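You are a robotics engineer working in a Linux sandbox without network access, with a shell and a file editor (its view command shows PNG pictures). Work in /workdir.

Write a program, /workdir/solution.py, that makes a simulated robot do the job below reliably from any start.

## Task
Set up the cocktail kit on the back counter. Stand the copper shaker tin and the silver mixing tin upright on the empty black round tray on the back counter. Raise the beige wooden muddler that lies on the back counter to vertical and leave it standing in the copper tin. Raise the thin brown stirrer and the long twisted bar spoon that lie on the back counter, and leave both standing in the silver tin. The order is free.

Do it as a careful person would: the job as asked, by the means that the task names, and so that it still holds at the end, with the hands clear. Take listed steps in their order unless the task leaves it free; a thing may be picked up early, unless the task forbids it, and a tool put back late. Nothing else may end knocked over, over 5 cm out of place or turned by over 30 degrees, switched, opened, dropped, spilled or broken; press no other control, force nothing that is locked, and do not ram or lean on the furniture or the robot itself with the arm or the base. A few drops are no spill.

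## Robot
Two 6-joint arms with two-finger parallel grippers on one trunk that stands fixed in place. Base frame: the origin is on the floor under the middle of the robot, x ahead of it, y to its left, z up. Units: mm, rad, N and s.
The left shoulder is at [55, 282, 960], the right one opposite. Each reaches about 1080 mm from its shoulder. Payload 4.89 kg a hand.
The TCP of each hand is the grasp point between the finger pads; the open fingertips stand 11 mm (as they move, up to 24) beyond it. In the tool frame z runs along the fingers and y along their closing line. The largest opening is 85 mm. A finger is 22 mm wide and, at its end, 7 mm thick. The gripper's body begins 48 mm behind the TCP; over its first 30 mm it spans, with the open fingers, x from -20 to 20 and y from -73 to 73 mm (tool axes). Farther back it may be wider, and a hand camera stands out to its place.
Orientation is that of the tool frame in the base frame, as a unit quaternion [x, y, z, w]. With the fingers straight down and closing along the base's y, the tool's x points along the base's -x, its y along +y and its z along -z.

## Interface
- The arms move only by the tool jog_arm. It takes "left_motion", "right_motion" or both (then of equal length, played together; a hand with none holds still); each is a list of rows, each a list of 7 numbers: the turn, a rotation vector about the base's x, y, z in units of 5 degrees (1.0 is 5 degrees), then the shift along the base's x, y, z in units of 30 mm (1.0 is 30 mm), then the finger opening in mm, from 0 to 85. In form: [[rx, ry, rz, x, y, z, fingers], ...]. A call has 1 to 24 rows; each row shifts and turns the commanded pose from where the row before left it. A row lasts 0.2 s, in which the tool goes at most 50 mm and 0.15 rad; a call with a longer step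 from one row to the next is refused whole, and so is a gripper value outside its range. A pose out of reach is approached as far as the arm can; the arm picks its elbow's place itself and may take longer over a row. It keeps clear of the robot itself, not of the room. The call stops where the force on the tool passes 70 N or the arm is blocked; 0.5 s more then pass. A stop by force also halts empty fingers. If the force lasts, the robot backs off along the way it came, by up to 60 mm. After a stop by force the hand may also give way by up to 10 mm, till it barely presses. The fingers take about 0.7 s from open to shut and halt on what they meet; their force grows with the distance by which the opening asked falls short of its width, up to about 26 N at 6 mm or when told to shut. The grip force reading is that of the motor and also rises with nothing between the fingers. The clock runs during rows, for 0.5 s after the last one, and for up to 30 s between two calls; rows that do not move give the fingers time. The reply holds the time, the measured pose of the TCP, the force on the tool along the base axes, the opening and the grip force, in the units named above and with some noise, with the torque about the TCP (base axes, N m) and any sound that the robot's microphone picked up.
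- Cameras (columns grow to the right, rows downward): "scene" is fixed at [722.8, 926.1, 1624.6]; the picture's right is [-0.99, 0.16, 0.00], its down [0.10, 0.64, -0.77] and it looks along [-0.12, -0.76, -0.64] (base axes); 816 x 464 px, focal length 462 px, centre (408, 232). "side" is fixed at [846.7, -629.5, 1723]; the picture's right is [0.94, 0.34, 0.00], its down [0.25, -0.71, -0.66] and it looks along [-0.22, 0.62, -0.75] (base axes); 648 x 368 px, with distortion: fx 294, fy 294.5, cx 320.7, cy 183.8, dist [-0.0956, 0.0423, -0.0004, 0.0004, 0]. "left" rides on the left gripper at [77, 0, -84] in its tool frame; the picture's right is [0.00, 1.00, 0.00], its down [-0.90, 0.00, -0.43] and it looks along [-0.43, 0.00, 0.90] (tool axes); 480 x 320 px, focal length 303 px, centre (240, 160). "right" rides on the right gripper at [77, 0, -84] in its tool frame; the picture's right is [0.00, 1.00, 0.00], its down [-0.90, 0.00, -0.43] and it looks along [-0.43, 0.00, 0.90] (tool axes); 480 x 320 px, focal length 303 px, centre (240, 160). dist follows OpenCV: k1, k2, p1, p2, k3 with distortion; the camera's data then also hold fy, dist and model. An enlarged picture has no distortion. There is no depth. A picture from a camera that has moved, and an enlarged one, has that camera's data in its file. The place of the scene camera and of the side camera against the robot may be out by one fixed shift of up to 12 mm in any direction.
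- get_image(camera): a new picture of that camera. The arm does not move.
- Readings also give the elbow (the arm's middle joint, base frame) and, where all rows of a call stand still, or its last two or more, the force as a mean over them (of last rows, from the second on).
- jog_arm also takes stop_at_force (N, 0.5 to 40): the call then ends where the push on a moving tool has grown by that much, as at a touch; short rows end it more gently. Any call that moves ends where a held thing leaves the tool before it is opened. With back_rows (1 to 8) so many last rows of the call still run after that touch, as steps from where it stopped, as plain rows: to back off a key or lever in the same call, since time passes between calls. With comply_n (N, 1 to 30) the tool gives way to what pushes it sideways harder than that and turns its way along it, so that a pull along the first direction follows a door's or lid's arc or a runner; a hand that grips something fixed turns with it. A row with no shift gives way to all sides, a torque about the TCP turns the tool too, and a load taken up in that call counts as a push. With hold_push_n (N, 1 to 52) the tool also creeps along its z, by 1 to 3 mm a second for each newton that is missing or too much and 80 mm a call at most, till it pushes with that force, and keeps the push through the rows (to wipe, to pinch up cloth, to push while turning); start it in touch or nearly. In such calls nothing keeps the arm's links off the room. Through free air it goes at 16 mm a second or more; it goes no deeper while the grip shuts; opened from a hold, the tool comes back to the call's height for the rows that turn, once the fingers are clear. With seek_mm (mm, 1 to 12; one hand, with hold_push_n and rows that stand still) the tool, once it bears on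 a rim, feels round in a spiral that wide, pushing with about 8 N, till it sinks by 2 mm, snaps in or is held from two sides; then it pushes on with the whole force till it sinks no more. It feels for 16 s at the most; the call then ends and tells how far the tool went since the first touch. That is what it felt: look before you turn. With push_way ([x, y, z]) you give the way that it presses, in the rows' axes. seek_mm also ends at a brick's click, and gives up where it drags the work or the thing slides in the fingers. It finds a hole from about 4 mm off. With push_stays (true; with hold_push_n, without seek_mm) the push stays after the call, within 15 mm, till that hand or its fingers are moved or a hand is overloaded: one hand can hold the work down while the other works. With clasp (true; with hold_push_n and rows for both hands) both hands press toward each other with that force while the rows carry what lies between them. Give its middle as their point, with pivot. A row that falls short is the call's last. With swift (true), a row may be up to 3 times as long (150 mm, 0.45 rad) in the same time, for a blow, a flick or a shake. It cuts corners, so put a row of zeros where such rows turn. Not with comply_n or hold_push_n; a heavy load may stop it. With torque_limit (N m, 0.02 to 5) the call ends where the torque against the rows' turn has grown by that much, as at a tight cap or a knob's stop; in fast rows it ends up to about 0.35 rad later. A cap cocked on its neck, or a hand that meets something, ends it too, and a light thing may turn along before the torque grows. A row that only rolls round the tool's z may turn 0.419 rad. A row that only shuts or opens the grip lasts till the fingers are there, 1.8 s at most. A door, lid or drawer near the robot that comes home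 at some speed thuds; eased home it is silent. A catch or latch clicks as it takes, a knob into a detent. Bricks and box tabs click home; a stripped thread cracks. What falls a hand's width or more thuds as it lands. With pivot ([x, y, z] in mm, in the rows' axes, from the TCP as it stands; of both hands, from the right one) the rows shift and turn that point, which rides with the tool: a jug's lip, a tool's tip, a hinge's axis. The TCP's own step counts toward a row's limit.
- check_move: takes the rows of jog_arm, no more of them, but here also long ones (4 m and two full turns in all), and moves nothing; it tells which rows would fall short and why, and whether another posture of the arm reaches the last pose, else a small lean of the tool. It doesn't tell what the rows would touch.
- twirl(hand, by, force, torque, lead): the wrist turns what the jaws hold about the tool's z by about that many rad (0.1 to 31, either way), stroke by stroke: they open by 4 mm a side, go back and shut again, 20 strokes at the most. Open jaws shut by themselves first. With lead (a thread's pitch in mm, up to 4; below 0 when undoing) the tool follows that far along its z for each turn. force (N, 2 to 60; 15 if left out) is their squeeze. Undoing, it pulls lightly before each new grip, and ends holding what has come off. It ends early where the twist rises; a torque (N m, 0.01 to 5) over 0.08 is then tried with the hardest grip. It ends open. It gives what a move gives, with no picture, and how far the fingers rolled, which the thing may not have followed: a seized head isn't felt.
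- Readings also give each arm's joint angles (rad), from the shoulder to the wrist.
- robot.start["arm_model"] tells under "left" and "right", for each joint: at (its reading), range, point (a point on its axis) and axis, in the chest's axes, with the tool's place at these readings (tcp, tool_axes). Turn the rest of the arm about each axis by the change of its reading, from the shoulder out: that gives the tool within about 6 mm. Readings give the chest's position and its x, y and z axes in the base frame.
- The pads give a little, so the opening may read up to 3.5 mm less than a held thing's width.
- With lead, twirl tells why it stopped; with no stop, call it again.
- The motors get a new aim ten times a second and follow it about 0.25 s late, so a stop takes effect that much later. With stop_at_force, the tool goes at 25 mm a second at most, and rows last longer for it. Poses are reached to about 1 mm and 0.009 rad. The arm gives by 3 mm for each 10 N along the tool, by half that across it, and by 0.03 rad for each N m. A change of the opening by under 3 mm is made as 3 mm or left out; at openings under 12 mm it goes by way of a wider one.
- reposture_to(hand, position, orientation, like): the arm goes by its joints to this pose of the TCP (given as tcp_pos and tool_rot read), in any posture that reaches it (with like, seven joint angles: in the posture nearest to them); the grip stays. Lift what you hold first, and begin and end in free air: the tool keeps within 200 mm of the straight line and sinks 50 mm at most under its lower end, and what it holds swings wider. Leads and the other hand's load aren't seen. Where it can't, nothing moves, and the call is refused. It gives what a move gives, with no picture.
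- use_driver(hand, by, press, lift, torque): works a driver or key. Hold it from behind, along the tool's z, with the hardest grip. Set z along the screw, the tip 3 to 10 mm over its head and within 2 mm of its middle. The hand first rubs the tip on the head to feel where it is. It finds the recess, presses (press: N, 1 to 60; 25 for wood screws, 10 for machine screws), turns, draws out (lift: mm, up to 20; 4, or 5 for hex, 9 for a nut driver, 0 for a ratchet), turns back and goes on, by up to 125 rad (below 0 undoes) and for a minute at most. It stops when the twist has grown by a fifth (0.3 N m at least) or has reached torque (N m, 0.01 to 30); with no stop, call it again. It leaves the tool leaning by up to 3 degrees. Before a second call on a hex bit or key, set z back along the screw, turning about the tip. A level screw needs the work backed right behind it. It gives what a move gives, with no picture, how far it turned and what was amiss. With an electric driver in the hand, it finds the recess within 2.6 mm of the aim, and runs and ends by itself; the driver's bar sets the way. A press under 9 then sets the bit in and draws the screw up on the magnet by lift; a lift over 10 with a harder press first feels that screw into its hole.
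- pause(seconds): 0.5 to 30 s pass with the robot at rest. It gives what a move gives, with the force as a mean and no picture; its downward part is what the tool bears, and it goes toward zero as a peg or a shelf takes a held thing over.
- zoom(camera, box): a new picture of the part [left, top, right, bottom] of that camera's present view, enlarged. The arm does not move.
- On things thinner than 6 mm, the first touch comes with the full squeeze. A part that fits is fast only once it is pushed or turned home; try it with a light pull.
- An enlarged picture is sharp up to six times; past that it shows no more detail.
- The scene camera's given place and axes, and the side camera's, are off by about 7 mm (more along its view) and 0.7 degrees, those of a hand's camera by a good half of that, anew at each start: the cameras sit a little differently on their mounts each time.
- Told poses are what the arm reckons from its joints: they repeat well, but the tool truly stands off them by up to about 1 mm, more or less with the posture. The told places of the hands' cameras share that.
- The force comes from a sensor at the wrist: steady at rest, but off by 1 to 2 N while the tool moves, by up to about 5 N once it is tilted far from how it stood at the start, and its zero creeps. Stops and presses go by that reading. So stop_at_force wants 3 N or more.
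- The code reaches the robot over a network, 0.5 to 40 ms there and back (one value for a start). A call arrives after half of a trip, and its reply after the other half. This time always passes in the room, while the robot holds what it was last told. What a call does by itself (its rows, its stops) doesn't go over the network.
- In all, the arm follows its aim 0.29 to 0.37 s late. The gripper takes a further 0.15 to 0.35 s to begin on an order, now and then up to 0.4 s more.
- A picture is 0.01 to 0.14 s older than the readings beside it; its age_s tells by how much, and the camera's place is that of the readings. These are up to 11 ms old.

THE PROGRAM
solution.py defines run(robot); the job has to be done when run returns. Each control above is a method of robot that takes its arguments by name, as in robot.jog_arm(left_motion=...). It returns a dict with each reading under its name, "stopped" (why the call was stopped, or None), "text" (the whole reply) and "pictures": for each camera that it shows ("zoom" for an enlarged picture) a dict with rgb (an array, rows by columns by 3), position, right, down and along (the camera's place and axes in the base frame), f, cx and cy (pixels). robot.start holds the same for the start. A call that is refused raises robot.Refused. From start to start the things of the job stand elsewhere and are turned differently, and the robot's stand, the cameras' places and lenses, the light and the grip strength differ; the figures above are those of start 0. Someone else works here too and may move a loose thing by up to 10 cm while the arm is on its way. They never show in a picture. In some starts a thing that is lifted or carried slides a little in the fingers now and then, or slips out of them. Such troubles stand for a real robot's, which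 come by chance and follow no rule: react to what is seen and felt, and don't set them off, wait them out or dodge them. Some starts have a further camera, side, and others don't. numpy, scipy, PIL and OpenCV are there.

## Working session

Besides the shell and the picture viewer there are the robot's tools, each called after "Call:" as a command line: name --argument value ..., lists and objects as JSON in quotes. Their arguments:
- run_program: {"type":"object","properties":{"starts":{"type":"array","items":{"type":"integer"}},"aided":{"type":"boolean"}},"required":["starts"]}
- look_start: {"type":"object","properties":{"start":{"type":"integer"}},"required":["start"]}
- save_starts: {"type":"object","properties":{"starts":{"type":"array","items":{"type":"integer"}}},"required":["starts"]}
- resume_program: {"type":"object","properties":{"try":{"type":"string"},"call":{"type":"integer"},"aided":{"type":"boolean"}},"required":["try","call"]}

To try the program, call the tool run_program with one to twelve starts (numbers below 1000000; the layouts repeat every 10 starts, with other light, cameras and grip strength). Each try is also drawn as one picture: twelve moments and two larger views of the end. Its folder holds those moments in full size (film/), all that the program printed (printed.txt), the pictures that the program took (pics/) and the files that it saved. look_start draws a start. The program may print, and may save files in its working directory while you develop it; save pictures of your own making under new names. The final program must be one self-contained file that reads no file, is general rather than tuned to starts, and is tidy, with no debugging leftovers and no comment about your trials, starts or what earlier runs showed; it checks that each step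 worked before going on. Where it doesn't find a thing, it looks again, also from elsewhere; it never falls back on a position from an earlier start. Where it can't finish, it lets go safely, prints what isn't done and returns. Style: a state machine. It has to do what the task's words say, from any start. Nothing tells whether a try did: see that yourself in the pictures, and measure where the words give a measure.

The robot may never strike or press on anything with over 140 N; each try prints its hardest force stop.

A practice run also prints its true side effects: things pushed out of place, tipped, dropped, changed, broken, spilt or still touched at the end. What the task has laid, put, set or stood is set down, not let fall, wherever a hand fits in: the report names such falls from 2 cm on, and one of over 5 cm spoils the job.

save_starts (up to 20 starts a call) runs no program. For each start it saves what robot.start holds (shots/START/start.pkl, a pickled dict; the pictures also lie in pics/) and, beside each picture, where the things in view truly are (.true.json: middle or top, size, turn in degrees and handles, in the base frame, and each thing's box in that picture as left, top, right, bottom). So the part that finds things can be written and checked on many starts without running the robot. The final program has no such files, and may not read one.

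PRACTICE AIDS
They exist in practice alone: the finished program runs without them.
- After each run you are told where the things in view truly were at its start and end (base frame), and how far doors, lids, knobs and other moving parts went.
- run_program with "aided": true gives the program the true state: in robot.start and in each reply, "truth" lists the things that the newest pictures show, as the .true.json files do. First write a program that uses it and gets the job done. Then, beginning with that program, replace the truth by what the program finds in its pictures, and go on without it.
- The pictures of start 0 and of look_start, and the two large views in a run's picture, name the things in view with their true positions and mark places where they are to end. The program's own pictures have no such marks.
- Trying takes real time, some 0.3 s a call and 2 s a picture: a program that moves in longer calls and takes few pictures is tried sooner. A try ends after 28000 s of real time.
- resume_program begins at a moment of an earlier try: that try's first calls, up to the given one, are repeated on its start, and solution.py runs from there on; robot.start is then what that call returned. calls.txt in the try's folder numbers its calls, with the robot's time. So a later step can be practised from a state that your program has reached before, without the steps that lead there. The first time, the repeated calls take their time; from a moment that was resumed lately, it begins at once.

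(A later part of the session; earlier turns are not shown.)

```bash
cd /workdir && ls && ls runs | tail -20 && cat runs/016_start45/log.txt | head -150
```

```text
__pycache__
build.sh
cal.py
dev.py
edit.py
ev.py
fuzz.py
lib0.py
m1.py
m1h.py
m2.py
mock.py
mock2.py
mont.py
pics
runs
shots
solution.py
src
src_v1
src_v2
src_v3
start0
summ.py
t10.py
t11.py
t12.py
t2.py
t20.py
t21.py
t22.py
t23.py
t24.py
t25.py
t26.py
t27.py
t28.py
t29.py
t3.py
t4.py
t5.py
t6.py
t7.py
t8.py
t9.py
t_kin.py
v
014_start21
014_start22
014_start23
014_start24
014_start25
014_start27
014_start29
015_start29
016_start45
016_start46
016_start47
016_start48
016_start49
016_start50
016_start51
016_start52
016_start53
016_start54
016_start55
016_start56
== ORIENT None
  pic 0 left
  pic 1 right
      find_front 551.0
== SURVEY None
  2.5 l 8  [530.9, 460.2, 1239.8] F [-0.7, -0.1, -0.2] gap 85.2   
  5.0 r 9  [530.7, -260.2, 1240.5] F [-0.5, 0.4, 0.2] gap 85.2   
  pic 2 left
  pic 3 right
  7.7 l 10  [530.7, 169.1, 1240.1] F [-0.4, -0.3, -0.3] gap 85.2   
  pic 4 left
  10.4 l 10  [531.2, 460.8, 1240.4] F [-0.2, -0.4, -0.4] gap 85.2   
  12.9 r 9  [530.9, -19.6, 1240.1] F [-0.4, -0.7, 0.0] gap 85.2   
  pic 5 right
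      find_tray [ 713.5  -218.25]
      find_standing_tin 0.64/1.0 cop [590, 56, 900]->[590, 56, 1069] 0.8s
      find_standing_tin 0.54/1.0 sil [731, 115, 900]->[731, 115, 1049] 0.9s
      find_lying_stick 0.80/1.0 mud [725, 225, 912]->[522, 247, 912] 0.3s
      find_lying_stick 0.49/1.0 mud [551, -356, 912]->[544, -151, 912] 0.4s
      find_lying_stick 0.78/1.0 mud [726, 226, 912]->[522, 245, 912] 0.4s
      find_lying_stick 0.62/1.0 mud [523, 247, 912]->[727, 232, 912] 0.3s
      find_stick_on_counter 0.80/1.0 mud [725, 225, 912]->[522, 247, 912] 1.4s
      find_lying_stick 0.61/0.9 bar [540, 429, 903]->[830, 439, 903] 0.3s
      find_lying_stick 0.05/0.4 bar [509, -40, 903]->[587, -320, 903] 0.3s
      find_lying_stick 0.71/0.9 bar [540, 427, 903]->[830, 436, 903] 0.6s
      find_lying_stick 0.09/0.4 bar [466, -327, 903]->[629, -87, 903] 0.4s
      find_stick_on_counter 0.71/0.9 bar [540, 427, 903]->[830, 436, 903] 1.7s
      find_lying_stick 0.81/1.0 sti [787, 388, 902]->[770, 218, 902] 0.2s
      find_lying_stick 0.12/0.4 sti [570, -113, 902]->[536, -280, 902] 0.2s
      find_lying_stick 0.71/1.0 sti [786, 387, 902]->[768, 217, 902] 0.2s
      find_lying_stick 0.73/1.0 sti [786, 391, 902]->[767, 221, 902] 0.2s
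      find_stick_on_counter 0.81/1.0 sti [787, 388, 902]->[770, 218, 902] 0.7s
== CHOOSE None
== APPROACH ('PlaceTin', 'copper tin', 'right')
  18.3 r 6  [572.8, 100.8, 1147.8] F [-0.5, -0.6, 0.4] gap 85.2   
  pic 6 right
      find_standing_tin 0.50/1.0 cop [591, 55, 900]->[591, 55, 1069] 0.1s
      find_again cop [591, 55, 900]->[591, 55, 1069]
  20.2 r 2  [574.9, 98.6, 1110.2] F [-0.4, -0.7, 0.4] gap 36.0   
  pic 7 right
      find_standing_tin 0.48/1.0 cop [591, 55, 900]->[591, 55, 1069] 0.1s
      find_again cop [591, 55, 900]->[591, 55, 1069]
== GRASP ('PlaceTin', 'copper tin', 'right')
  23.0 r 7 feel [576.1, 94.3, 1058.5] F [-0.3, 0.0, 0.5] gap 36.0   
  25.1 r 3  [576.1, 94.2, 1058.5] F [-0.3, -0.7, 0.5] gap 7.2   
== CARRY ('PlaceTin', 'copper tin', 'right')
  26.6 r 4  [576.1, 94.0, 1088.9] F [-0.7, -0.2, -2.4] gap 7.2   
  pic 8 right
      find_held_tin 0.49/1.0 cop [592, 57, 930]->[592, 57, 1099] 0.5s
  31.8 r 17  [654.4, -233.4, 1111.2] F [-0.7, -0.2, -1.4] gap 7.2   
  pic 9 right
      find_held_tin 0.55/1.0 cop [669, -270, 953]->[669, -270, 1122] 0.4s
      find_tray [ 713.5  -220.75]
== SET_DOWN ('PlaceTin', 'copper tin', 'right')
  34.4 r 5 feel [654.7, -233.1, 1075.1] F [-0.4, -0.5, -1.5] gap 7.2   
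  37.5 r 20 feel [654.1, -232.7, 1063.5] F [-0.4, 0.0, 0.8] gap 7.2 stopped in row 13 (right hand): the force on the tool changed by as much as was asked; the  
  39.2 r 3  [654.1, -232.7, 1063.6] F [-0.4, 0.1, 0.4] gap 36.4   
== CHECK ('PlaceTin', 'copper tin', 'right')
  41.7 r 9  [654.1, -232.7, 1154.0] F [-0.3, -0.3, -0.2] gap 36.4   
  pic 10 right
      find_standing_tin 0.60/1.0 cop [671, -269, 905]->[671, -269, 1074] 0.1s
      find_again cop [671, -269, 905]->[671, -269, 1074]
== CHOOSE None
== APPROACH ('PlaceTin', 'silver tin', 'right')
  45.3 r 12  [703.8, 153.8, 1128.7] F [0.1, -0.4, -0.2] gap 85.2   
  pic 11 right
      find_standing_tin 0.57/1.0 sil [732, 115, 900]->[732, 115, 1049] 0.1s
      find_again sil [732, 115, 900]->[732, 115, 1049]
  47.5 r 2  [707.0, 152.7, 1090.9] F [-0.2, 0.2, 0.3] gap 35.6   
  pic 12 right
      find_standing_tin 0.58/1.0 sil [732, 115, 900]->[732, 115, 1049] 0.1s
      find_again sil [732, 115, 900]->[732, 115, 1049]
== GRASP ('PlaceTin', 'silver tin', 'right')
  50.4 r 7 feel [708.7, 149.6, 1039.3] F [0.2, -0.8, 0.4] gap 35.6   
  52.3 r 3  [708.7, 149.7, 1039.6] F [0.2, -0.7, 0.8] gap 6.4   
== CARRY ('PlaceTin', 'silver tin', 'right')
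  53.7 r 4  [708.4, 150.0, 1069.3] F [-0.2, -0.2, -2.1] gap 6.4   
  pic 13 right
      find_held_tin 0.50/1.0 sil [734, 118, 930]->[735, 118, 1079] 0.4s
  58.4 r 14  [731.1, -134.5, 1094.1] F [0.5, 3.1, 0.4] gap 5.2   
  pic 14 right
      find_held_tin 0.56/1.0 sil [824, -169, 978]->[745, -177, 1104] 0.6s
      find_tray None
== SET_DOWN ('PlaceTin', 'silver tin', 'right')
  65.1 r 22  [736.9, -172.1, 1092.3] F [-0.3, 0.6, -0.8] gap 3.2   
  70.2 r 22  [743.5, -209.9, 1094.2] F [0.6, -0.1, 4.9] gap 4.4   
  71.2 r 4 feel [743.3, -209.8, 1095.4] F [0.3, -0.2, 2.8] gap 4.4 stopped in row 2 (right hand): the force on the tool changed by as much as was asked; the   
  pic 15 right
      find_held_tin 0.64/1.0 sil [751, -171, 924]->[752, -168, 1073] 0.5s
  72.8 r 1 feel [743.3, -209.8, 1095.4] F [0.7, 0.0, 0.8] gap 4.4 stopped in row 1 (right hand): the force on the tool changed by as much as was asked; the   
  pic 16 right
      find_held_tin 0.64/1.0 sil [752, -170, 925]->[752, -169, 1074] 0.6s
  74.5 r 2 feel [743.4, -209.7, 1095.4] F [0.3, 0.3, 0.7] gap 4.4 stopped in row 2 (right hand): the force on the tool changed by as much as was asked; the   
  pic 17 right
      find_held_tin 0.64/1.0 sil [745, -180, 928]->[753, -168, 1076] 0.6s
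FAILED the silver tin finds no footing
== RECOVER ('PlaceTin', 'silver tin', 'right')
  76.1 r 2 feel [743.3, -209.2, 1096.4] F [0.1, -0.2, 1.2] gap 4.4 stopped in row 2 (right hand): the force on the tool changed by as much as was asked; the   
  pic 18 right
      find_held_tin 0.65/1.0 sil [747, -177, 926]->[753, -168, 1074] 0.5s
  77.7 r 2 feel [743.1, -209.3, 1096.9] F [0.0, 0.1, 1.4] gap 4.4 stopped in row 2 (right hand): the force on the tool changed by as much as was asked; the   
  pic 19 right
      find_held_tin 0.64/1.0 sil [743, -181, 929]->[752, -169, 1077] 0.6s
  79.3 r 2 feel [743.0, -209.8, 1097.7] F [-0.9, -0.5, 1.4] gap 4.0 stopped in row 2 (right hand): the force on the tool changed by as much as was asked; the   
  pic 20 right
      find_held_tin 0.65/1.0 sil [747, -177, 925]->[752, -168, 1074] 0.5s
  80.9 r 17 feel [743.1, -209.6, 1098.5] F [-0.6, 0.0, 1.4] gap 4.0 stopped in row 2 (right hand): the force on the tool changed by as much as was asked; the   
  82.8 r 3  [743.8, -210.4, 1097.7] F [-0.6, -1.2, 0.4] gap 36.0   
  85.3 r 9  [743.0, -210.2, 1187.5] F [-0.3, -0.2, -0.1] gap 36.0   
== SURVEY None
  88.7 r 13  [637.6, -235.5, 1214.1] F [-0.2, 0.0, -0.4] gap 85.2   
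  92.0 r 13  [532.8, -260.7, 1240.4] F [0.3, -0.3, -0.3] gap 85.2   
  92.8 r 1  [530.7, -260.1, 1240.5] F [0.0, -0.4, 0.3] gap 85.2   
  pic 21 left
  pic 22 right
  95.6 l 10  [531.3, 170.3, 1240.4] F [-0.7, 0.0, -0.3] gap 85.2   
  pic 23 left
  98.3 l 10  [531.3, 460.6, 1240.3] F [-0.5, -0.3, -0.3] gap 85.2   
  100.8 r 9  [531.0, -19.3, 1239.6] F [-0.1, -0.6, -0.2] gap 85.2   
  pic 24 right
      find_tray [ 703.75 -301.  ]
      find_standing_tin 0.63/1.0 cop [652, -345, 905]->[652, -345, 1074] 0.6s
      find_standing_tin 0.25/1.0 sil [573, -341, 905]->[573, -341, 1054] 0.5s
      find_fallen_tin 0.36/1.0 sil [572, -513, 939]->[664, -397, 955] 6.6s
      find_lying_stick 0.79/1.0 mud [727, 224, 912]->[523, 247, 912] 0.2s
      find_lying_stick 0.00/0.7 mud [809, -179, 912]->[795, -384, 912] 0.2s
      find_lying_stick 0.80/1.0 mud [726, 226, 912]->[522, 245, 912] 0.2s
      find_lying_stick 0.70/1.0 mud [726, 230, 912]->[522, 246, 912] 0.2s
      find_stick_on_counter 0.80/1.0 mud [726, 226, 912]->[522, 245, 912] 0.7s
      find_lying_stick 0.59/0.9 bar [539, 429, 903]->[829, 439, 903] 0.2s
      find_lying_stick 0.12/0.5 bar [734, -226, 903]->[1009, -317, 903] 0.2s
      find_lying_stick 0.67/0.9 bar [539, 426, 903]->[829, 436, 903] 0.2s
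      find_lying_stick 0.18/0.6 bar [754, -281, 903]->[952, -493, 903] 0.2s
      find_stick_on_counter 0.67/0.9 bar [539, 426, 903]->[829, 436, 903] 0.8s
      find_lying_stick 0.77/1.0 sti [787, 388, 902]->[770, 218, 902] 0.2s
      find_lying_stick 0.20/0.6 sti [817, -219, 902]->[923, -85, 902] 0.1s
      find_lying_stick 0.67/1.0 sti [786, 387, 902]->[768, 217, 902] 0.1s
      find_lying_stick 0.73/1.0 sti [785, 390, 902]->[767, 220, 902] 0.1s
      find_stick_on_counter 0.77/1.0 sti [787, 388, 902]->[770, 218, 902] 0.6s
  113.4 r 10  [620.3, -300.4, 1239.6] F [-0.6, -0.1, 0.2] gap 85.2   
  pic 25 right
  115.7 r 8  [530.7, -259.8, 1240.0] F [-0.1, 0.1, -0.1] gap 85.2   
  119.0 l 13  [620.7, 59.0, 1239.6] F [-0.9, -0.3, -0.5] gap 85.2   
  pic 26 left
      find_tray [ 703.75 -301.25]
      find_standing_tin 0.68/1.0 cop [653, -344, 905]->[653, -344, 1074] 0.6s
      find_standing_tin 0.20/1.0 sil [603, -455, 900]->[603, -455, 1049] 0.6s
      find_fallen_tin 0.24/1.0 sil [563, -506, 939]->[654, -389, 952] 9.4s
      find_lying_stick 0.79/1.0 mud [727, 224, 912]->[523, 247, 912] 0.2s
      find_lying_stick 0.00/0.7 mud [808, -182, 912]->[798, -387, 912] 0.2s
```

```bash
cd /workdir && wc -l src/*.py && cat build.sh ev.py edit.py && cat src/job.py
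```

```text
  178 src/core.py
   44 src/devtail.py
   24 src/exp1.py
   21 src/exp2.py
   17 src/exphead.py
   26 src/faulttail.py
  653 src/job.py
  354 src/plan.py
  171 src/proto.py
   53 src/testtail.py
  474 src/vision.py
 2015 total
#!/bin/bash
# build.sh [dev | fault PT PS SEED]
cd /workdir; cat src/core.py src/plan.py src/vision.py src/job.py > solution.py
[ -n "$1" ] && cat src/devtail.py >> solution.py
[ "$1" = fault ] && { echo "PT, PS, SEED = $2, $3, $4" >> solution.py; cat src/faulttail.py >> solution.py; }
python3 -m py_compile solution.py && wc -l solution.py
[ "$1" = test ] && cat src/testtail.py >> solution.py; true
import sys,glob,time,dev
from dev import *
for f in ('core','plan','vision'): exec(open(f'/workdir/src/{f}.py').read())
FR={0:600,1:500,2:550,3:500,4:550,5:550,6:550,7:500,8:550,9:500}
def ownblock(d):
    r=d['readings']; s=d['cam']
    P=Pose(np.array(r[s+'_tcp_pos']),Rotation.from_quat(r[s+'_tool_rot']).as_matrix())
    h=finger_spheres(r[s+'_finger_gap'])
    return np.c_[P.to_base(h[:,:3]),h[:,3]+2.5]
def view(d): 
    v=View(d['pic'],ownblock(d)); v.rgb=d['pic']['rgb']; return v
def showfield(v,s=0):
    f=v.edges(s); a=np.arctan2(f[...,1],f[...,0]); m=np.hypot(f[...,0],f[...,1])
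    im=cv2.cvtColor(np.dstack([(a/np.pi*90)%180,np.full_like(a,200),np.clip(m*255,0,255)]).astype(np.uint8),cv2.COLOR_HSV2RGB)
    im[v.clear==0]=(gam(v.rgb)[v.clear==0]*np.array([1,0.6,0.6])).astype(np.uint8); return im
def hpose(r,s): return Pose(np.array(r[s+'_tcp_pos']),Rotation.from_quat(r[s+'_tool_rot']).as_matrix())
_C={}
def cal(s):
    if s not in _C:
        S=load(s); _C[s]={sd:camera_error(View(S['pictures'][sd]),hpose(S,sd),S[sd+'_finger_gap']) for sd in ('left','right')}
    return _C[s]
def cview(d,s):
    p=dict(d['pic']); p['position']=p['position']+hpose(d['readings'],d['cam']).R@cal(s)[d['cam']]
    v=View(p,ownblock(d)); v.rgb=p['rgb']; v.pic=p; return v
def startviews(s):
    S=load(s); return [cview(dict(pic=S['pictures'][sd],readings=S,cam=sd),s) for sd in ('left','right')]
def tbody(t,n):
    c=np.array(t['centre']); a=UP*TINS[n].height/2 if n in TINS else -level(np.radians(t['yaw']))*STICKS[n].length/2
    return Body(n,c-a,c+a)
def err(b,t):
    d=b.middle-t.middle; return (round(float(d@t.axis),1),round(float(d@np.cross(UP,t.axis)),1),round(math.degrees((azimuth(b.axis)-azimuth(t.axis)+math.pi)%math.tau-math.pi),1))
def allblock(d):
    r=d['readings']; o='left' if d['cam']=='right' else 'right'; h=hand_spheres(r[o+'_finger_gap']); P=hpose(r,o)
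    return np.vstack([ownblock(d),np.c_[P.to_base(h[:,:3]),h[:,3]+3]])
def cview2(d,s):
    p=dict(d['pic']); p['position']=p['position']+hpose(d['readings'],d['cam']).R@cal(s)[d['cam']]
    v=View(p,allblock(d)); v.rgb=p['rgb']; v.pic=p; return v
def draw(v,b,col=(255,0,0),im=None):
    if im is None: im=gam(v.rgb); im[v.clear==0]=im[v.clear==0]//4*3
    for p in (b.foot,b.head): cv2.circle(im,tuple(v.project(p).round().astype(int).tolist()),4,col,1)
    for p in np.linspace(b.foot,b.head,12): cv2.circle(im,tuple(v.project(p).round().astype(int).tolist()),0,col,1)
    return im
def drawtin(v,b,im=None,col=(0,255,0)):
    if im is None: im=gam(v.rgb)
    ring=(frame(b.axis,(0.6,0.7,0.4))[:,:2]@CIRCLE[:,:2].T).T
    for e,r in zip((b.foot,b.head),b.radii):
        for p in v.project(e+ring*r): cv2.circle(im,tuple(np.clip(p,-99,999).round().astype(int).tolist()),1,col,-1)
    return im
exec(open('/workdir/src/job.py').read())
def rec(d):
    """View, room and held bodies of a dev-build record"""
    r=d['readings']; s=d['cam']; p=dict(d['pic']); p['position']=p['position']+hpose(r,s).R@d['err']
    v=View(p,allblock(d)); v.rgb=p['rgb']; v.pic=p
    room=Room(d['front'],d['tray'],{n:Body(n,*b) for n,b in d['bodies'].items()})
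    v.room=room; v.held={sd:Body(*b).moved(hpose(r,sd).to_base) for sd,b in d['held'].items()}; v.hand={sd:hpose(r,sd) for sd in ('left','right')}
    return v
def pics(run,idx,name='a',cols=3,sc=1.0):
    D=data(run); ims=[]
    for i in idx:
        v=rec(D[i]); im=gam(v.rgb)
        for b in [*v.room.bodies.values(),*v.held.values()]: (drawtin(v,b,im) if b.name in TINS else draw(v,b,im=im))
        ims.append(im)
    mont(name,ims,cols,[f"{i} {D[i]['state']} {D[i]['cur']}" for i in idx],sc)
def sub(f,a,b):
    s=open(f).read(); assert s.count(a)==1,(f,a,s.count(a)); open(f,'w').write(s.replace(a,b))
def between(f,a,b,new):
    s=open(f).read(); assert s.count(a)==1,(a,s.count(a)); i=s.index(a); j=s.index(b,i); open(f,'w').write(s[:i]+new+s[j:])
V='src/vision.py'; J='src/job.py'; P='src/plan.py'; C='src/core.py'


# ---------------------------------------------------------------- errands

def carrying(held, axis, tool_way):
    """The tool's rotation that lays the held body along axis, with the fingers pointing most nearly along tool_way."""
    return frame(axis, tool_way) @ frame(held.axis, (-0.01, 0, 1)).T


def tray_spot(room, name):
    """Where a tin belongs on the tray."""
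    return np.r_[room.tray + TINS[name].spot, COUNTER_Z + TRAY_FLOOR]


class Errand:
    """Taking one thing somewhere with one arm, while the other arm keeps to its post."""

    opening: float      # of the fingers before they grip and after they let go
    last_look: float    # how far from the grip the thing is looked at for the last time

    def __init__(self, arm, name):
        self.arm, self.name, self.room = arm, name, arm.room
        self.body = self.room.bodies[name]
        self.post = self.choose_post()
        self.grip, self.way_out = self.choose_grip()
        self.gripped = None    # where the thing was in the tool frame as the fingers shut
        self.goal = None

    def choose_post(self):
        return self.arm.other.home

    def free(self, pose, way, held=None, skip=()):
        """The least free room on the straight way from pose."""
        return self.arm.clearance(glide(pose.shifted(way), pose), self.opening, held, (self.name, *skip),
                                  self.post).min()

    def look_again(self):
        self.body = self.room.bodies[self.name] = find_again(self.arm.look(), self.body, self.room)

    def approach(self):
        """Brings the hand close to the grip, and makes sure by two looks that the thing is there."""
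        arm = self.arm
        arm.other.opening = OPEN
        arm.other.travel(self.post)
        for _ in range(3):
            hover = self.grip.shifted(90 * self.way_out)
            arm.opening = OPEN if arm.clearance(stay(hover), OPEN)[0] > 10 else self.opening
            arm.travel(hover)
            self.look_again()
            self.grip, self.way_out = self.choose_grip()
            if np.linalg.norm(self.grip.p + 90 * self.way_out - hover.p) < 15:
                break
        arm.opening = self.opening
        arm.travel(self.grip.shifted(self.last_look * self.way_out), 25, room_wanted=8)
        if self.has_moved(find_again(arm.look(), self.body, self.room)):
            raise Failed(f"the {self.name} has been moved")

    def take(self, least, most, held):
        if not least < self.arm.gap < most:
            raise Failed(f"the fingers did not get hold of the {self.name}")
        self.arm.held, self.arm.least_gap, self.gripped = held, least, held
        del self.room.bodies[self.name]

    def let_go(self):
        arm = self.arm
        self.body = self.room.bodies[self.name] = arm.held.moved(arm.pose.to_base)
        arm.held = None
        arm.fingers(self.opening)

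    def withdraw(self, distance=90.0):
        """Backs the hand off the thing, as far as there is room."""
        arm = self.arm
        path = glide(arm.pose, arm.pose.shifted(distance * self.way_out))
        free = arm.clearance(path, arm.opening, skip=(self.name, "counter", "tray"))
        last = np.argmax(np.r_[free < min(free[0], 5) - 2, True]) - 1
        arm.slide(path[0][last] - arm.pose.p)

    def abandon(self):
        """Lowers whatever is still held until it rests on something, and gets the hand clear."""
        arm = self.arm
        holding, arm.held = arm.holding, None
        if holding:
            arm.feel(-400 * UP, slowly=0)
        if EMPTY_GAP < arm.gap < self.opening - 4:
            arm.fingers(self.opening)
        self.withdraw()


class PlaceTin(Errand):
    """Stands a tin on the tray. It is pinched by its wall at the rim, whether it stands or lies."""

    opening, last_look = 36.0, 52.0
    leeway = 26.0    # how high the tin is carried over the counter, and over the tray's rim

    def choose_grip(self):
        tin, shape = self.body, TINS[self.name]
        natural = level(0.3 if self.arm.side == "right" else -0.3)

        def options():
            for out in CIRCLE[:-1:2] @ frame(tin.axis, natural + 0.01 * UP).T:
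                wall = unit(-tin.axis - shape.taper * out)
                for ahead in (np.cross(tin.axis, out), np.cross(out, tin.axis)):
                    for pitch in np.radians([75, 65, 55, 45]):
                        R = frame(wall * math.sin(pitch) + ahead * math.cos(pitch), wall)
                        grip = Pose(tin.head + out * (shape.mouth - 1.5) + wall * 16 - R[:, 2] * 6, R)
                        yield (12 * (1 - ahead @ (natural if tin.standing else -UP)) + 10 * abs(pitch - 1.2)
                               + 0.5 * out[1], (grip, -wall))

        def clearance(option):
            grip, way_out = option
            held = tin.moved(grip.to_local)
            goal = self.standing_at(tray_spot(self.room, self.name), natural, held)
            return min(self.free(grip, 90 * way_out, skip=("counter",)), self.free(goal, 60 * UP),
                       4 * self.free(grip, 0 * UP))

        return choose(options(), clearance, 8, 35, f"to grip the {self.name}")

    @staticmethod
    def standing_at(spot, ahead, held):
        R = carrying(held, UP, ahead)
        return Pose(spot - R @ held.foot, R)

    def choose_goal(self, spots):
        """The hand's pose that stands the held tin on one of the spots, the earlier the better."""
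        held, ahead = self.arm.held, azimuth(self.arm.pose.R[:, 2]) if self.body.standing else 0.0
        options = [(0.5 * rank + 10 * abs(swing), self.standing_at(spot, level(ahead + swing), held))
                   for rank, spot in enumerate(spots) for swing in np.arange(-5, 6) * 0.25]
        self.goal = choose(options, lambda goal: self.free(goal, 70 * UP, held, ("counter", "tray")), 4, 25,
                           f"to stand the {self.name}")

    def has_moved(self, tin):
        return np.linalg.norm(tin.head - self.body.head) > 7

    def grasp(self):
        arm = self.arm
        if arm.feel(self.grip.p - arm.pose.p, slowly=0):
            raise Failed(f"the fingers met something before they were around the wall of the {self.name}")
        arm.fingers(0)
        self.take(2.5, 16, self.body.moved(arm.pose.to_local))

    def look_at_held(self):
        """Measures where the tin hangs now; gives the view and how far the tin has slid since it was gripped."""
        arm, view, gripped = self.arm, self.arm.look(), self.gripped
        sighting = find_held_tin(view, gripped.moved(arm.pose.to_base), arm.pose)
        if sighting.score > TIN_SEEN:
            arm.held = sighting.body.moved(arm.pose.to_local)
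        return view, float((gripped.head - arm.held.head) @ gripped.axis)

    def carry(self):
        arm = self.arm
        arm.slide((self.leeway + 4) * UP, 10)
        self.way_out = UP
        if self.look_at_held()[1] > 10:
            raise Failed(f"the {self.name} has slid in the fingers")
        for _ in range(3):
            self.choose_goal([tray_spot(self.room, self.name)])
            arm.travel(self.goal.shifted((TRAY_RIM - TRAY_FLOOR + self.leeway) * UP), 25, room_wanted=22)
            view, _ = self.look_at_held()
            tray = find_tray([view.without([arm.held.moved(arm.pose.to_base), *self.room.others()])], self.room)
            if tray is None or np.linalg.norm(tray - self.room.tray) < 15:
                return self.choose_goal([tray_spot(self.room, self.name)])
            self.room.tray = tray
        raise Failed("the tray does not stay where it is")

    def set_down(self):
        arm = self.arm
        arm.travel(self.goal.shifted((arm.pose.p[2] - self.goal.p[2]) * UP), 15, room_wanted=8)
        for _ in range(3):
            touched = arm.feel(self.goal.p - 12 * UP - arm.pose.p, slowly=24)
            if touched and arm.pose.p[2] - self.goal.p[2] < 5:
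                return self.let_go()
            self.look_at_held()
            tin = arm.held.moved(arm.pose.to_base)
            height = tin.foot[2] - self.room.floor(tin.foot[None, :2])[0]
            if touched and height < 5:
                return self.let_go()
            self.goal = arm.pose.shifted(-height * UP)
        raise Failed(f"the {self.name} finds no footing")

    def put_down(self):
        """Stands the tin straight under where it hangs or else, if that is no level place, on the nearest one."""
        arm, room = self.arm, self.room
        tin = arm.held.moved(arm.pose.to_base)
        places = np.vstack([tin.foot[:2], room.places(20, tin.middle, 250)])
        spots, from_tray = np.c_[places, room.floor(places)], np.linalg.norm(places - room.tray, axis=1)
        flat = (places[:, 0] > room.front + 35) & ((from_tray < 90) | (from_tray > TRAY_RADIUS + 35))
        if flat[0] and tin.axis[2] > 0.98:
            self.goal = arm.pose.shifted(spots[0] - tin.foot)
        else:
            self.choose_goal(sorted(spots[flat], key=lambda spot: np.linalg.norm(spot - tin.middle))[:60])
            arm.travel(self.goal.shifted(self.leeway * UP), 20, room_wanted=8)
        self.set_down()

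    def check(self):
        self.withdraw()
        self.look_again()
        if not on_tray(self.room, self.name):
            raise Failed(f"the {self.name} does not stand on the tray")


class LayAside(Errand):
    """Lays a stick or a fallen tin on a free part of the counter, where it can then be gripped properly."""

    @property
    def girth(self):
        return 2 * TINS[self.name].radius(45) if self.name in TINS else 2 * STICKS[self.name].radius

    @property
    def opening(self):
        return min(self.girth + (22 if self.girth < 10 else 26), OPEN)

    @property
    def last_look(self):
        return 90.0 if self.name in TINS else 40.0

    def holds(self):
        """The ways to grip the thing from above: drawback, distance from its foot, the camera's side, pitch."""
        length = np.linalg.norm(self.body.head - self.body.foot)
        return [(0.05 * abs(station - 0.45 * length) + 0.2 * (90 - pitch), station, way, pitch)
                for station in ([45] if self.name in TINS else np.arange(45, length - 10, 15))
                for way in (0, math.pi) for pitch in (90, 80, 65)]

    def choose_grip(self):
        def options():
            for drawback, station, way, pitch in self.holds():
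                point = self.body.foot + station * self.body.axis
                point[2] += 11 * math.cos(math.radians(pitch)) - (self.girth / 2 if self.name in STICKS else 18)
< truncated lines 315-397 >
...lf, self.free_places(), (1.7, -1.7, 1.3, -1.3))
        LayAside.set_down(self)

    def check(self):
        self.withdraw(self.last_look + 15)
        self.look_again()


class RakeOut(LayAside):
    """Pulls a stick that lies too near the glasses for a grip towards the front, with the tips of both fingers."""

    opening = 60.0

    @property
    def pull(self):
        across = unit(np.cross(UP, self.body.axis))
        return -75 * math.copysign(1, across[0]) * across

    def choose_grip(self):
        stick, pull = self.body, self.pull

        def options():
            for along, behind, pitch in grid((-20, 21, 20), (3, 7, 3), (0.85, 1.3, 0.2)):
                point = stick.middle + along * stick.axis - (self.girth / 2 / math.tan(pitch / 2) + behind) * unit(pull)
                R = pointing(azimuth(-pull), pitch)
                yield (0.05 * abs(along) - behind - 5 * pitch,
                       Pose(np.r_[point[:2], COUNTER_Z] - R @ [11, 0, fingertip(self.opening)], R))

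        def clearance(grip):
            return min(self.free(grip, 90 * UP, skip=("counter",)), self.free(grip, pull, skip=("counter",)),
                       self.free(grip.shifted(pull), -pull / 2, stick.moved(grip.to_local), ("counter",)),
                       stick.middle[0] + pull[0] - self.room.front - 100)

        return choose(options(), clearance, 2, 8, f"to get behind the {self.name}"), UP

    def grasp(self):
        arm = self.arm
        touched = arm.feel(self.grip.p - 4 * UP - arm.pose.p, slowly=12)
        if not touched or arm.pose.p[2] - self.grip.p[2] > 3.5:
            raise Failed(f"the fingers did not get down behind the {self.name}")

    def carry(self):
        self.arm.slide(self.pull, 6)

    def set_down(self):
        self.arm.slide(-0.1 * self.pull + 5 * UP)
        self.body = self.room.bodies[self.name] = self.body.moved(lambda point: point + 0.9 * self.pull)


class StandStick(LayAside):
    """Raises a stick by its upper end and stands it in its tin, while the other hand's camera watches."""

    over_rim = 55.0    # how high over the rim the stick's foot is brought

    @property
    def tin(self):
        return self.room.bodies[STICKS[self.name].tin]

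    def __init__(self, arm, name):
        super().__init__(arm, name)
        self.way_back = []

    def choose_post(self):
        """Where the other hand's camera is to watch the tin from; not where it is now."""
        watcher, beside = self.arm.other, self.arm.pose if self.arm.holding else self.arm.home
        options = [(17 * abs(heading - 1.4) + 0.08 * (230 - height) + 0.03 * (distance - 280),
                    watching(self.tin.head + 50 * UP, heading, distance, height))
                   for heading in (1.57, 1.4, 1.22, 1.05) for height in (230, 200, 170, 140) for distance in (280, 320)]
        options = [(drawback, post) for drawback, post in options if np.linalg.norm(post.p - watcher.pose.p) > 45]
        return choose(options, lambda post: watcher.clearance(stay(post), OPEN, beside=beside)[0], 10, 25,
                      "to watch the tin")

    def holds(self):
        shape = STICKS[self.name]
        return [(0.4 * (90 - pitch), shape.length - shape.overhang, 0, pitch) for pitch in (90, 80)]

    def find_tin_again(self):
        """Looks at the tin from the post; gives the view."""
        view = self.arm.other.look()
        self.room.bodies[self.tin.name] = find_again(view, self.tin, Room(self.room.front, self.room.tray))
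        return view

    def reserve(self, goal):
        """How far under goal the hand can go, shut or open, before it comes near the rim; up to 15 mm."""
        drops = np.arange(-40.0, 16.0)
        hand = np.vstack([hand_spheres(self.girth), hand_spheres(self.opening)])
        free = (self.tin.distance(goal.to_base(hand[:, :3]) - drops[:, None, None] * UP) - hand[:, 3]).min(1)
        return drops[np.argmax(np.r_[free < 3, True]) - 1] if free[0] >= 3 else drops[0]

    def choose_entry(self):
        """The hand's pose at which the held stick reaches the floor of the tin; a thin one leans away a little."""
        held, tin, thin = self.arm.held, self.tin, STICKS[self.name].thin
        inside = [body for body in self.room.others(tin.name) if body.name in STICKS and body.standing]
        options = []
        for heading, lean, aside in grid((-1.25, 0.3, 0.15), (0, 0.36 if thin else 0.01, 0.07), (-13, 14, 13)):
            R = carrying(held, UP + lean * level(heading), level(heading))
            foot = tin.foot + TIN_FLOOR * UP + turn(UP, heading) @ [-70 * lean, aside, 0]
            crowding = sum(max(20 - body.distance(np.linspace(foot, foot + 160 * UP, 17)).min(), 0) for body in inside)
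            options.append((10 * abs(heading + 0.5) + 20 * abs(lean - 0.14 * thin) + 0.3 * abs(aside) + crowding,
                            Pose(foot - R @ held.foot, R)))

        def clearance(goal):
            return min(self.free(goal, self.rise * UP, skip=(tin.name, "tray")), 30 + 1.2 * min(self.reserve(goal), 0))

        self.goal = choose(options, clearance, 4, 30, f"to put the {self.name} into the {tin.name}")

    @property
    def rise(self):
        return TINS[self.tin.name].height + self.over_rim

    def choose_stops(self):
        """Two poses beside the tray with the stick upright: one low over the counter, one as high as it has to go."""
        held, top = self.arm.held, self.tin.foot[2] + self.rise
        corner = np.array([self.room.front, self.room.tray[1] + TRAY_RADIUS, 0])
        options = []
        for heading in (-0.5, -0.2, -0.8):
            R = carrying(held, UP + 0.1 * level(heading), level(heading))
            options += [(10 * abs(heading + 0.5) + 0.1 * abs(depth - 150) + 0.03 * aside + 0.1 * height,
                         [Pose(corner + [depth, aside, z] - R @ held.foot, R) for z in (COUNTER_Z + height, top)])
                        for depth, aside, height in grid((60, 211, 30), (130, 341, 70), (50, 201, 50))]
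        return choose(options, lambda stops: self.free(stops[0], stops[1].p - stops[0].p, held), 12, 25,
                      f"to raise the {self.name}")

    def carry(self):
        arm = self.arm
        self.lift()
        self.choose_entry()
        for stop in self.choose_stops():
            arm.travel(stop, 30)
            self.way_back.insert(0, stop)
        for _ in range(5):
            arm.travel(self.goal.shifted(self.rise * UP), 30)
            sighting = find_held_stick(self.find_tin_again(), self.gripped.moved(arm.pose.to_base), arm.pose)
            if not on_tray(self.room, self.tin.name):
                raise Failed(f"the {self.tin.name} is no longer on the tray")
            if sighting.score < STICK_SEEN_HELD:
                self.post = self.choose_post()
                arm.other.travel(self.post)
                continue
            arm.held = sighting.body.moved(arm.pose.to_local)
            self.choose_entry()
            if np.linalg.norm((arm.pose.to_base(arm.held.foot) - self.goal.to_base(arm.held.foot))[:2]) < 10:
                return
        raise Failed(f"the {self.name} is not seen in line with the {self.tin.name}")

    def set_down(self):
        arm = self.arm
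        arm.travel(self.goal.shifted(self.rise * UP), 20)
        end, sideways = self.goal.p - self.reserve(self.goal) * UP, self.goal.R[:, 1]
        for aside in (6, -6, None):
            touched = arm.feel((end[2] - arm.pose.p[2]) * UP, slowly=30 + self.reserve(self.goal))
            height = arm.pose.p[2] - self.goal.p[2]
            if not touched or height < 12 or aside is None:
                break
            arm.slide(15 * UP)
            arm.slide(((self.goal.p - arm.pose.p) @ sideways + aside) * sideways)
        if height > STICKS[self.name].overhang + 12:
            arm.slide((self.rise - height) * UP)
            raise Failed(f"the {self.name} does not go down into the {self.tin.name}")
        self.way_out = unit(-self.goal.R[:, 2] * [1, 1, 0] + max(-self.goal.R[2, 2], 0.15) * UP)
        self.let_go()

    def put_down(self):
        self.arm.held = self.gripped
        for stop in self.way_back:
            self.arm.travel(stop, 30)
        super().put_down()

    def check(self):
        self.withdraw(130)
        sighting = find_stick_in_tin(self.find_tin_again(), self.name, self.tin)
        if sighting.score < STICK_SEEN_STANDING[self.name]:
            raise Failed(f"the {self.name} is not seen in the {self.tin.name}")
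        self.room.bodies[self.name] = sighting.body


# ---------------------------------------------------------------- the job

def on_tray(room, name):
    tin = room.bodies.get(name)
    return (tin is not None and room.tray is not None and tin.standing
            and np.linalg.norm(tin.foot[:2] - room.tray) < TRAY_FLAT - TINS[name].foot - 5)


class State(Enum):
    ORIENT = auto()
    SURVEY = auto()
    CHOOSE = auto()
    APPROACH = auto()
    GRASP = auto()
    CARRY = auto()
    SET_DOWN = auto()
    CHECK = auto()
    RECOVER = auto()
    FINISH = auto()


class Job:
    """The state machine. Each state is a method that gives the next state; one that fails leads to RECOVER."""

    TRIES = 8

    def __init__(self, robot):
        self.link, self.room = Link(robot), Room()
        self.left, self.right = Arm("left", self.link, self.room), Arm("right", self.link, self.room)
        self.left.other, self.right.other = self.right, self.left
        self.errand = None
        self.tries = Counter()
        self.set_down_well = set()    # things whose last grip ended with setting them down where they belong
        self.surveyed = False         # nothing has been touched since the last survey

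    def run(self):
        state = State.ORIENT
        while state is not None:
            try:
                state = getattr(self, state.name.lower())()
            except Failed as failure:
                print(f"{state.name}: {failure}")
                state = State.RECOVER if self.errand else State.FINISH

    def lookouts(self):
        """Views over the counter, one after the other: four that cover it, then more from other sides."""
        front = self.room.front
        poses = [(self.left, self.left.home), (self.right, self.right.home),
                 (self.left, overlooking(front - 20, 170)), (self.right, overlooking(front - 20, -20)),
                 (self.right, overlooking(front + 70, -300, 0.7)), (self.left, overlooking(front + 70, 60, -0.7)),
                 (self.left, overlooking(front + 70, 330)), (self.left, overlooking(front + 30, 640, 0.3))]
        for arm in (self.left, self.right):
            arm.opening = OPEN
            with if_possible():
                arm.travel(arm.home)
        for arm, pose in poses:
            with if_possible():
                arm.other.travel(arm.other.home)
                arm.travel(pose)
            yield arm.look()

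    def orient(self):
        views = [arm.view(self.link.robot.start["pictures"][arm.side]) for arm in (self.left, self.right)]
        more = self.lookouts()
        while (front := find_front(views)) is None:
            views = [next(more, None)]
            if views[0] is None:
                raise Failed("the counter is not found")
        self.room.front = front
        return State.SURVEY

    def survey(self):
        views = []
        for view in self.lookouts():
            views.append(view)
            if len(views) >= 4 and len(views) % 2 == 0:
                self.locate(views, thorough=len(views) == 8)
                if len(self.room.bodies) == len(TINS) + len(STICKS):
                    break
        self.surveyed = True
        return State.CHOOSE

    def locate(self, views, thorough):
        """Finds the tray and the things anew; if thorough, a stick that was lost is also sought in its tin."""
        room = self.room
        tray = find_tray([view.without(room.others(*STICKS)) for view in views], room)
        room.tray, room.bodies = room.tray if tray is None else tray, {}
        if room.tray is None:
            return
        for name in TINS:
            if (tin := find_tin(views, name, room)) is not None:
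                room.bodies[name] = tin
        for name in ("muddler", "bar spoon", "stirrer"):
            tin = STICKS[name].tin
            inside = on_tray(room, tin) and (name in self.set_down_well or thorough and self.tries[name])
            if (stick := find_stick(views, name, room, room.bodies[tin] if inside else None)) is not None:
                room.bodies[name] = stick

    def is_done(self, name):
        if name in TINS:
            return on_tray(self.room, name) and name in self.set_down_well
        return name in self.room.bodies and self.room.bodies[name].standing and on_tray(self.room, STICKS[name].tin)

    def choose(self):
        for name in (*TINS, *STICKS):
            if self.is_done(name) or name not in self.room.bodies or self.tries[name] >= self.TRIES:
                continue
            if name in TINS:
                ways = [(PlaceTin, self.right), (PlaceTin, self.left)]
            elif self.is_done(STICKS[name].tin):
                ways = [(StandStick, self.left)]
            else:
                continue
            if not self.room.bodies[name].standing:
                kinds = [LayAside] if name in TINS else [LayAside, RakeOut]
                ways += [(kind, arm) for kind in kinds for arm in (self.left, self.right)]
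            for kind, arm in ways:
                try:
                    self.errand = kind(arm, name)
                except Failed:
                    continue
                self.tries[name] += 1
                self.surveyed = False
                return State.APPROACH
        return State.FINISH if self.surveyed else State.SURVEY

    def approach(self):
        self.errand.approach()
        return State.GRASP

    def grasp(self):
        self.set_down_well.discard(self.errand.name)
        self.errand.grasp()
        return State.CARRY

    def carry(self):
        self.errand.carry()
        return State.SET_DOWN

    def set_down(self):
        self.errand.set_down()
        self.set_down_well.add(self.errand.name)
        return State.CHECK

    def check(self):
        self.errand.check()
        self.errand = None
        return State.CHOOSE

    def recover(self):
        errand, self.errand = self.errand, None
        if errand.arm.holding:
            with if_possible():
                errand.put_down()
        with if_possible():
            errand.abandon()
        return State.SURVEY

    def finish(self):
        for arm in (self.left, self.right):
            with if_possible():
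                arm.travel(arm.home.shifted([-60, 0, 0]))
        undone = [name for name in (*TINS, *STICKS) if not self.is_done(name)]
        print(f"Not done: {', '.join(undone)}." if undone else "The cocktail kit is set up.")


def run(robot):
    Job(robot).run()
```

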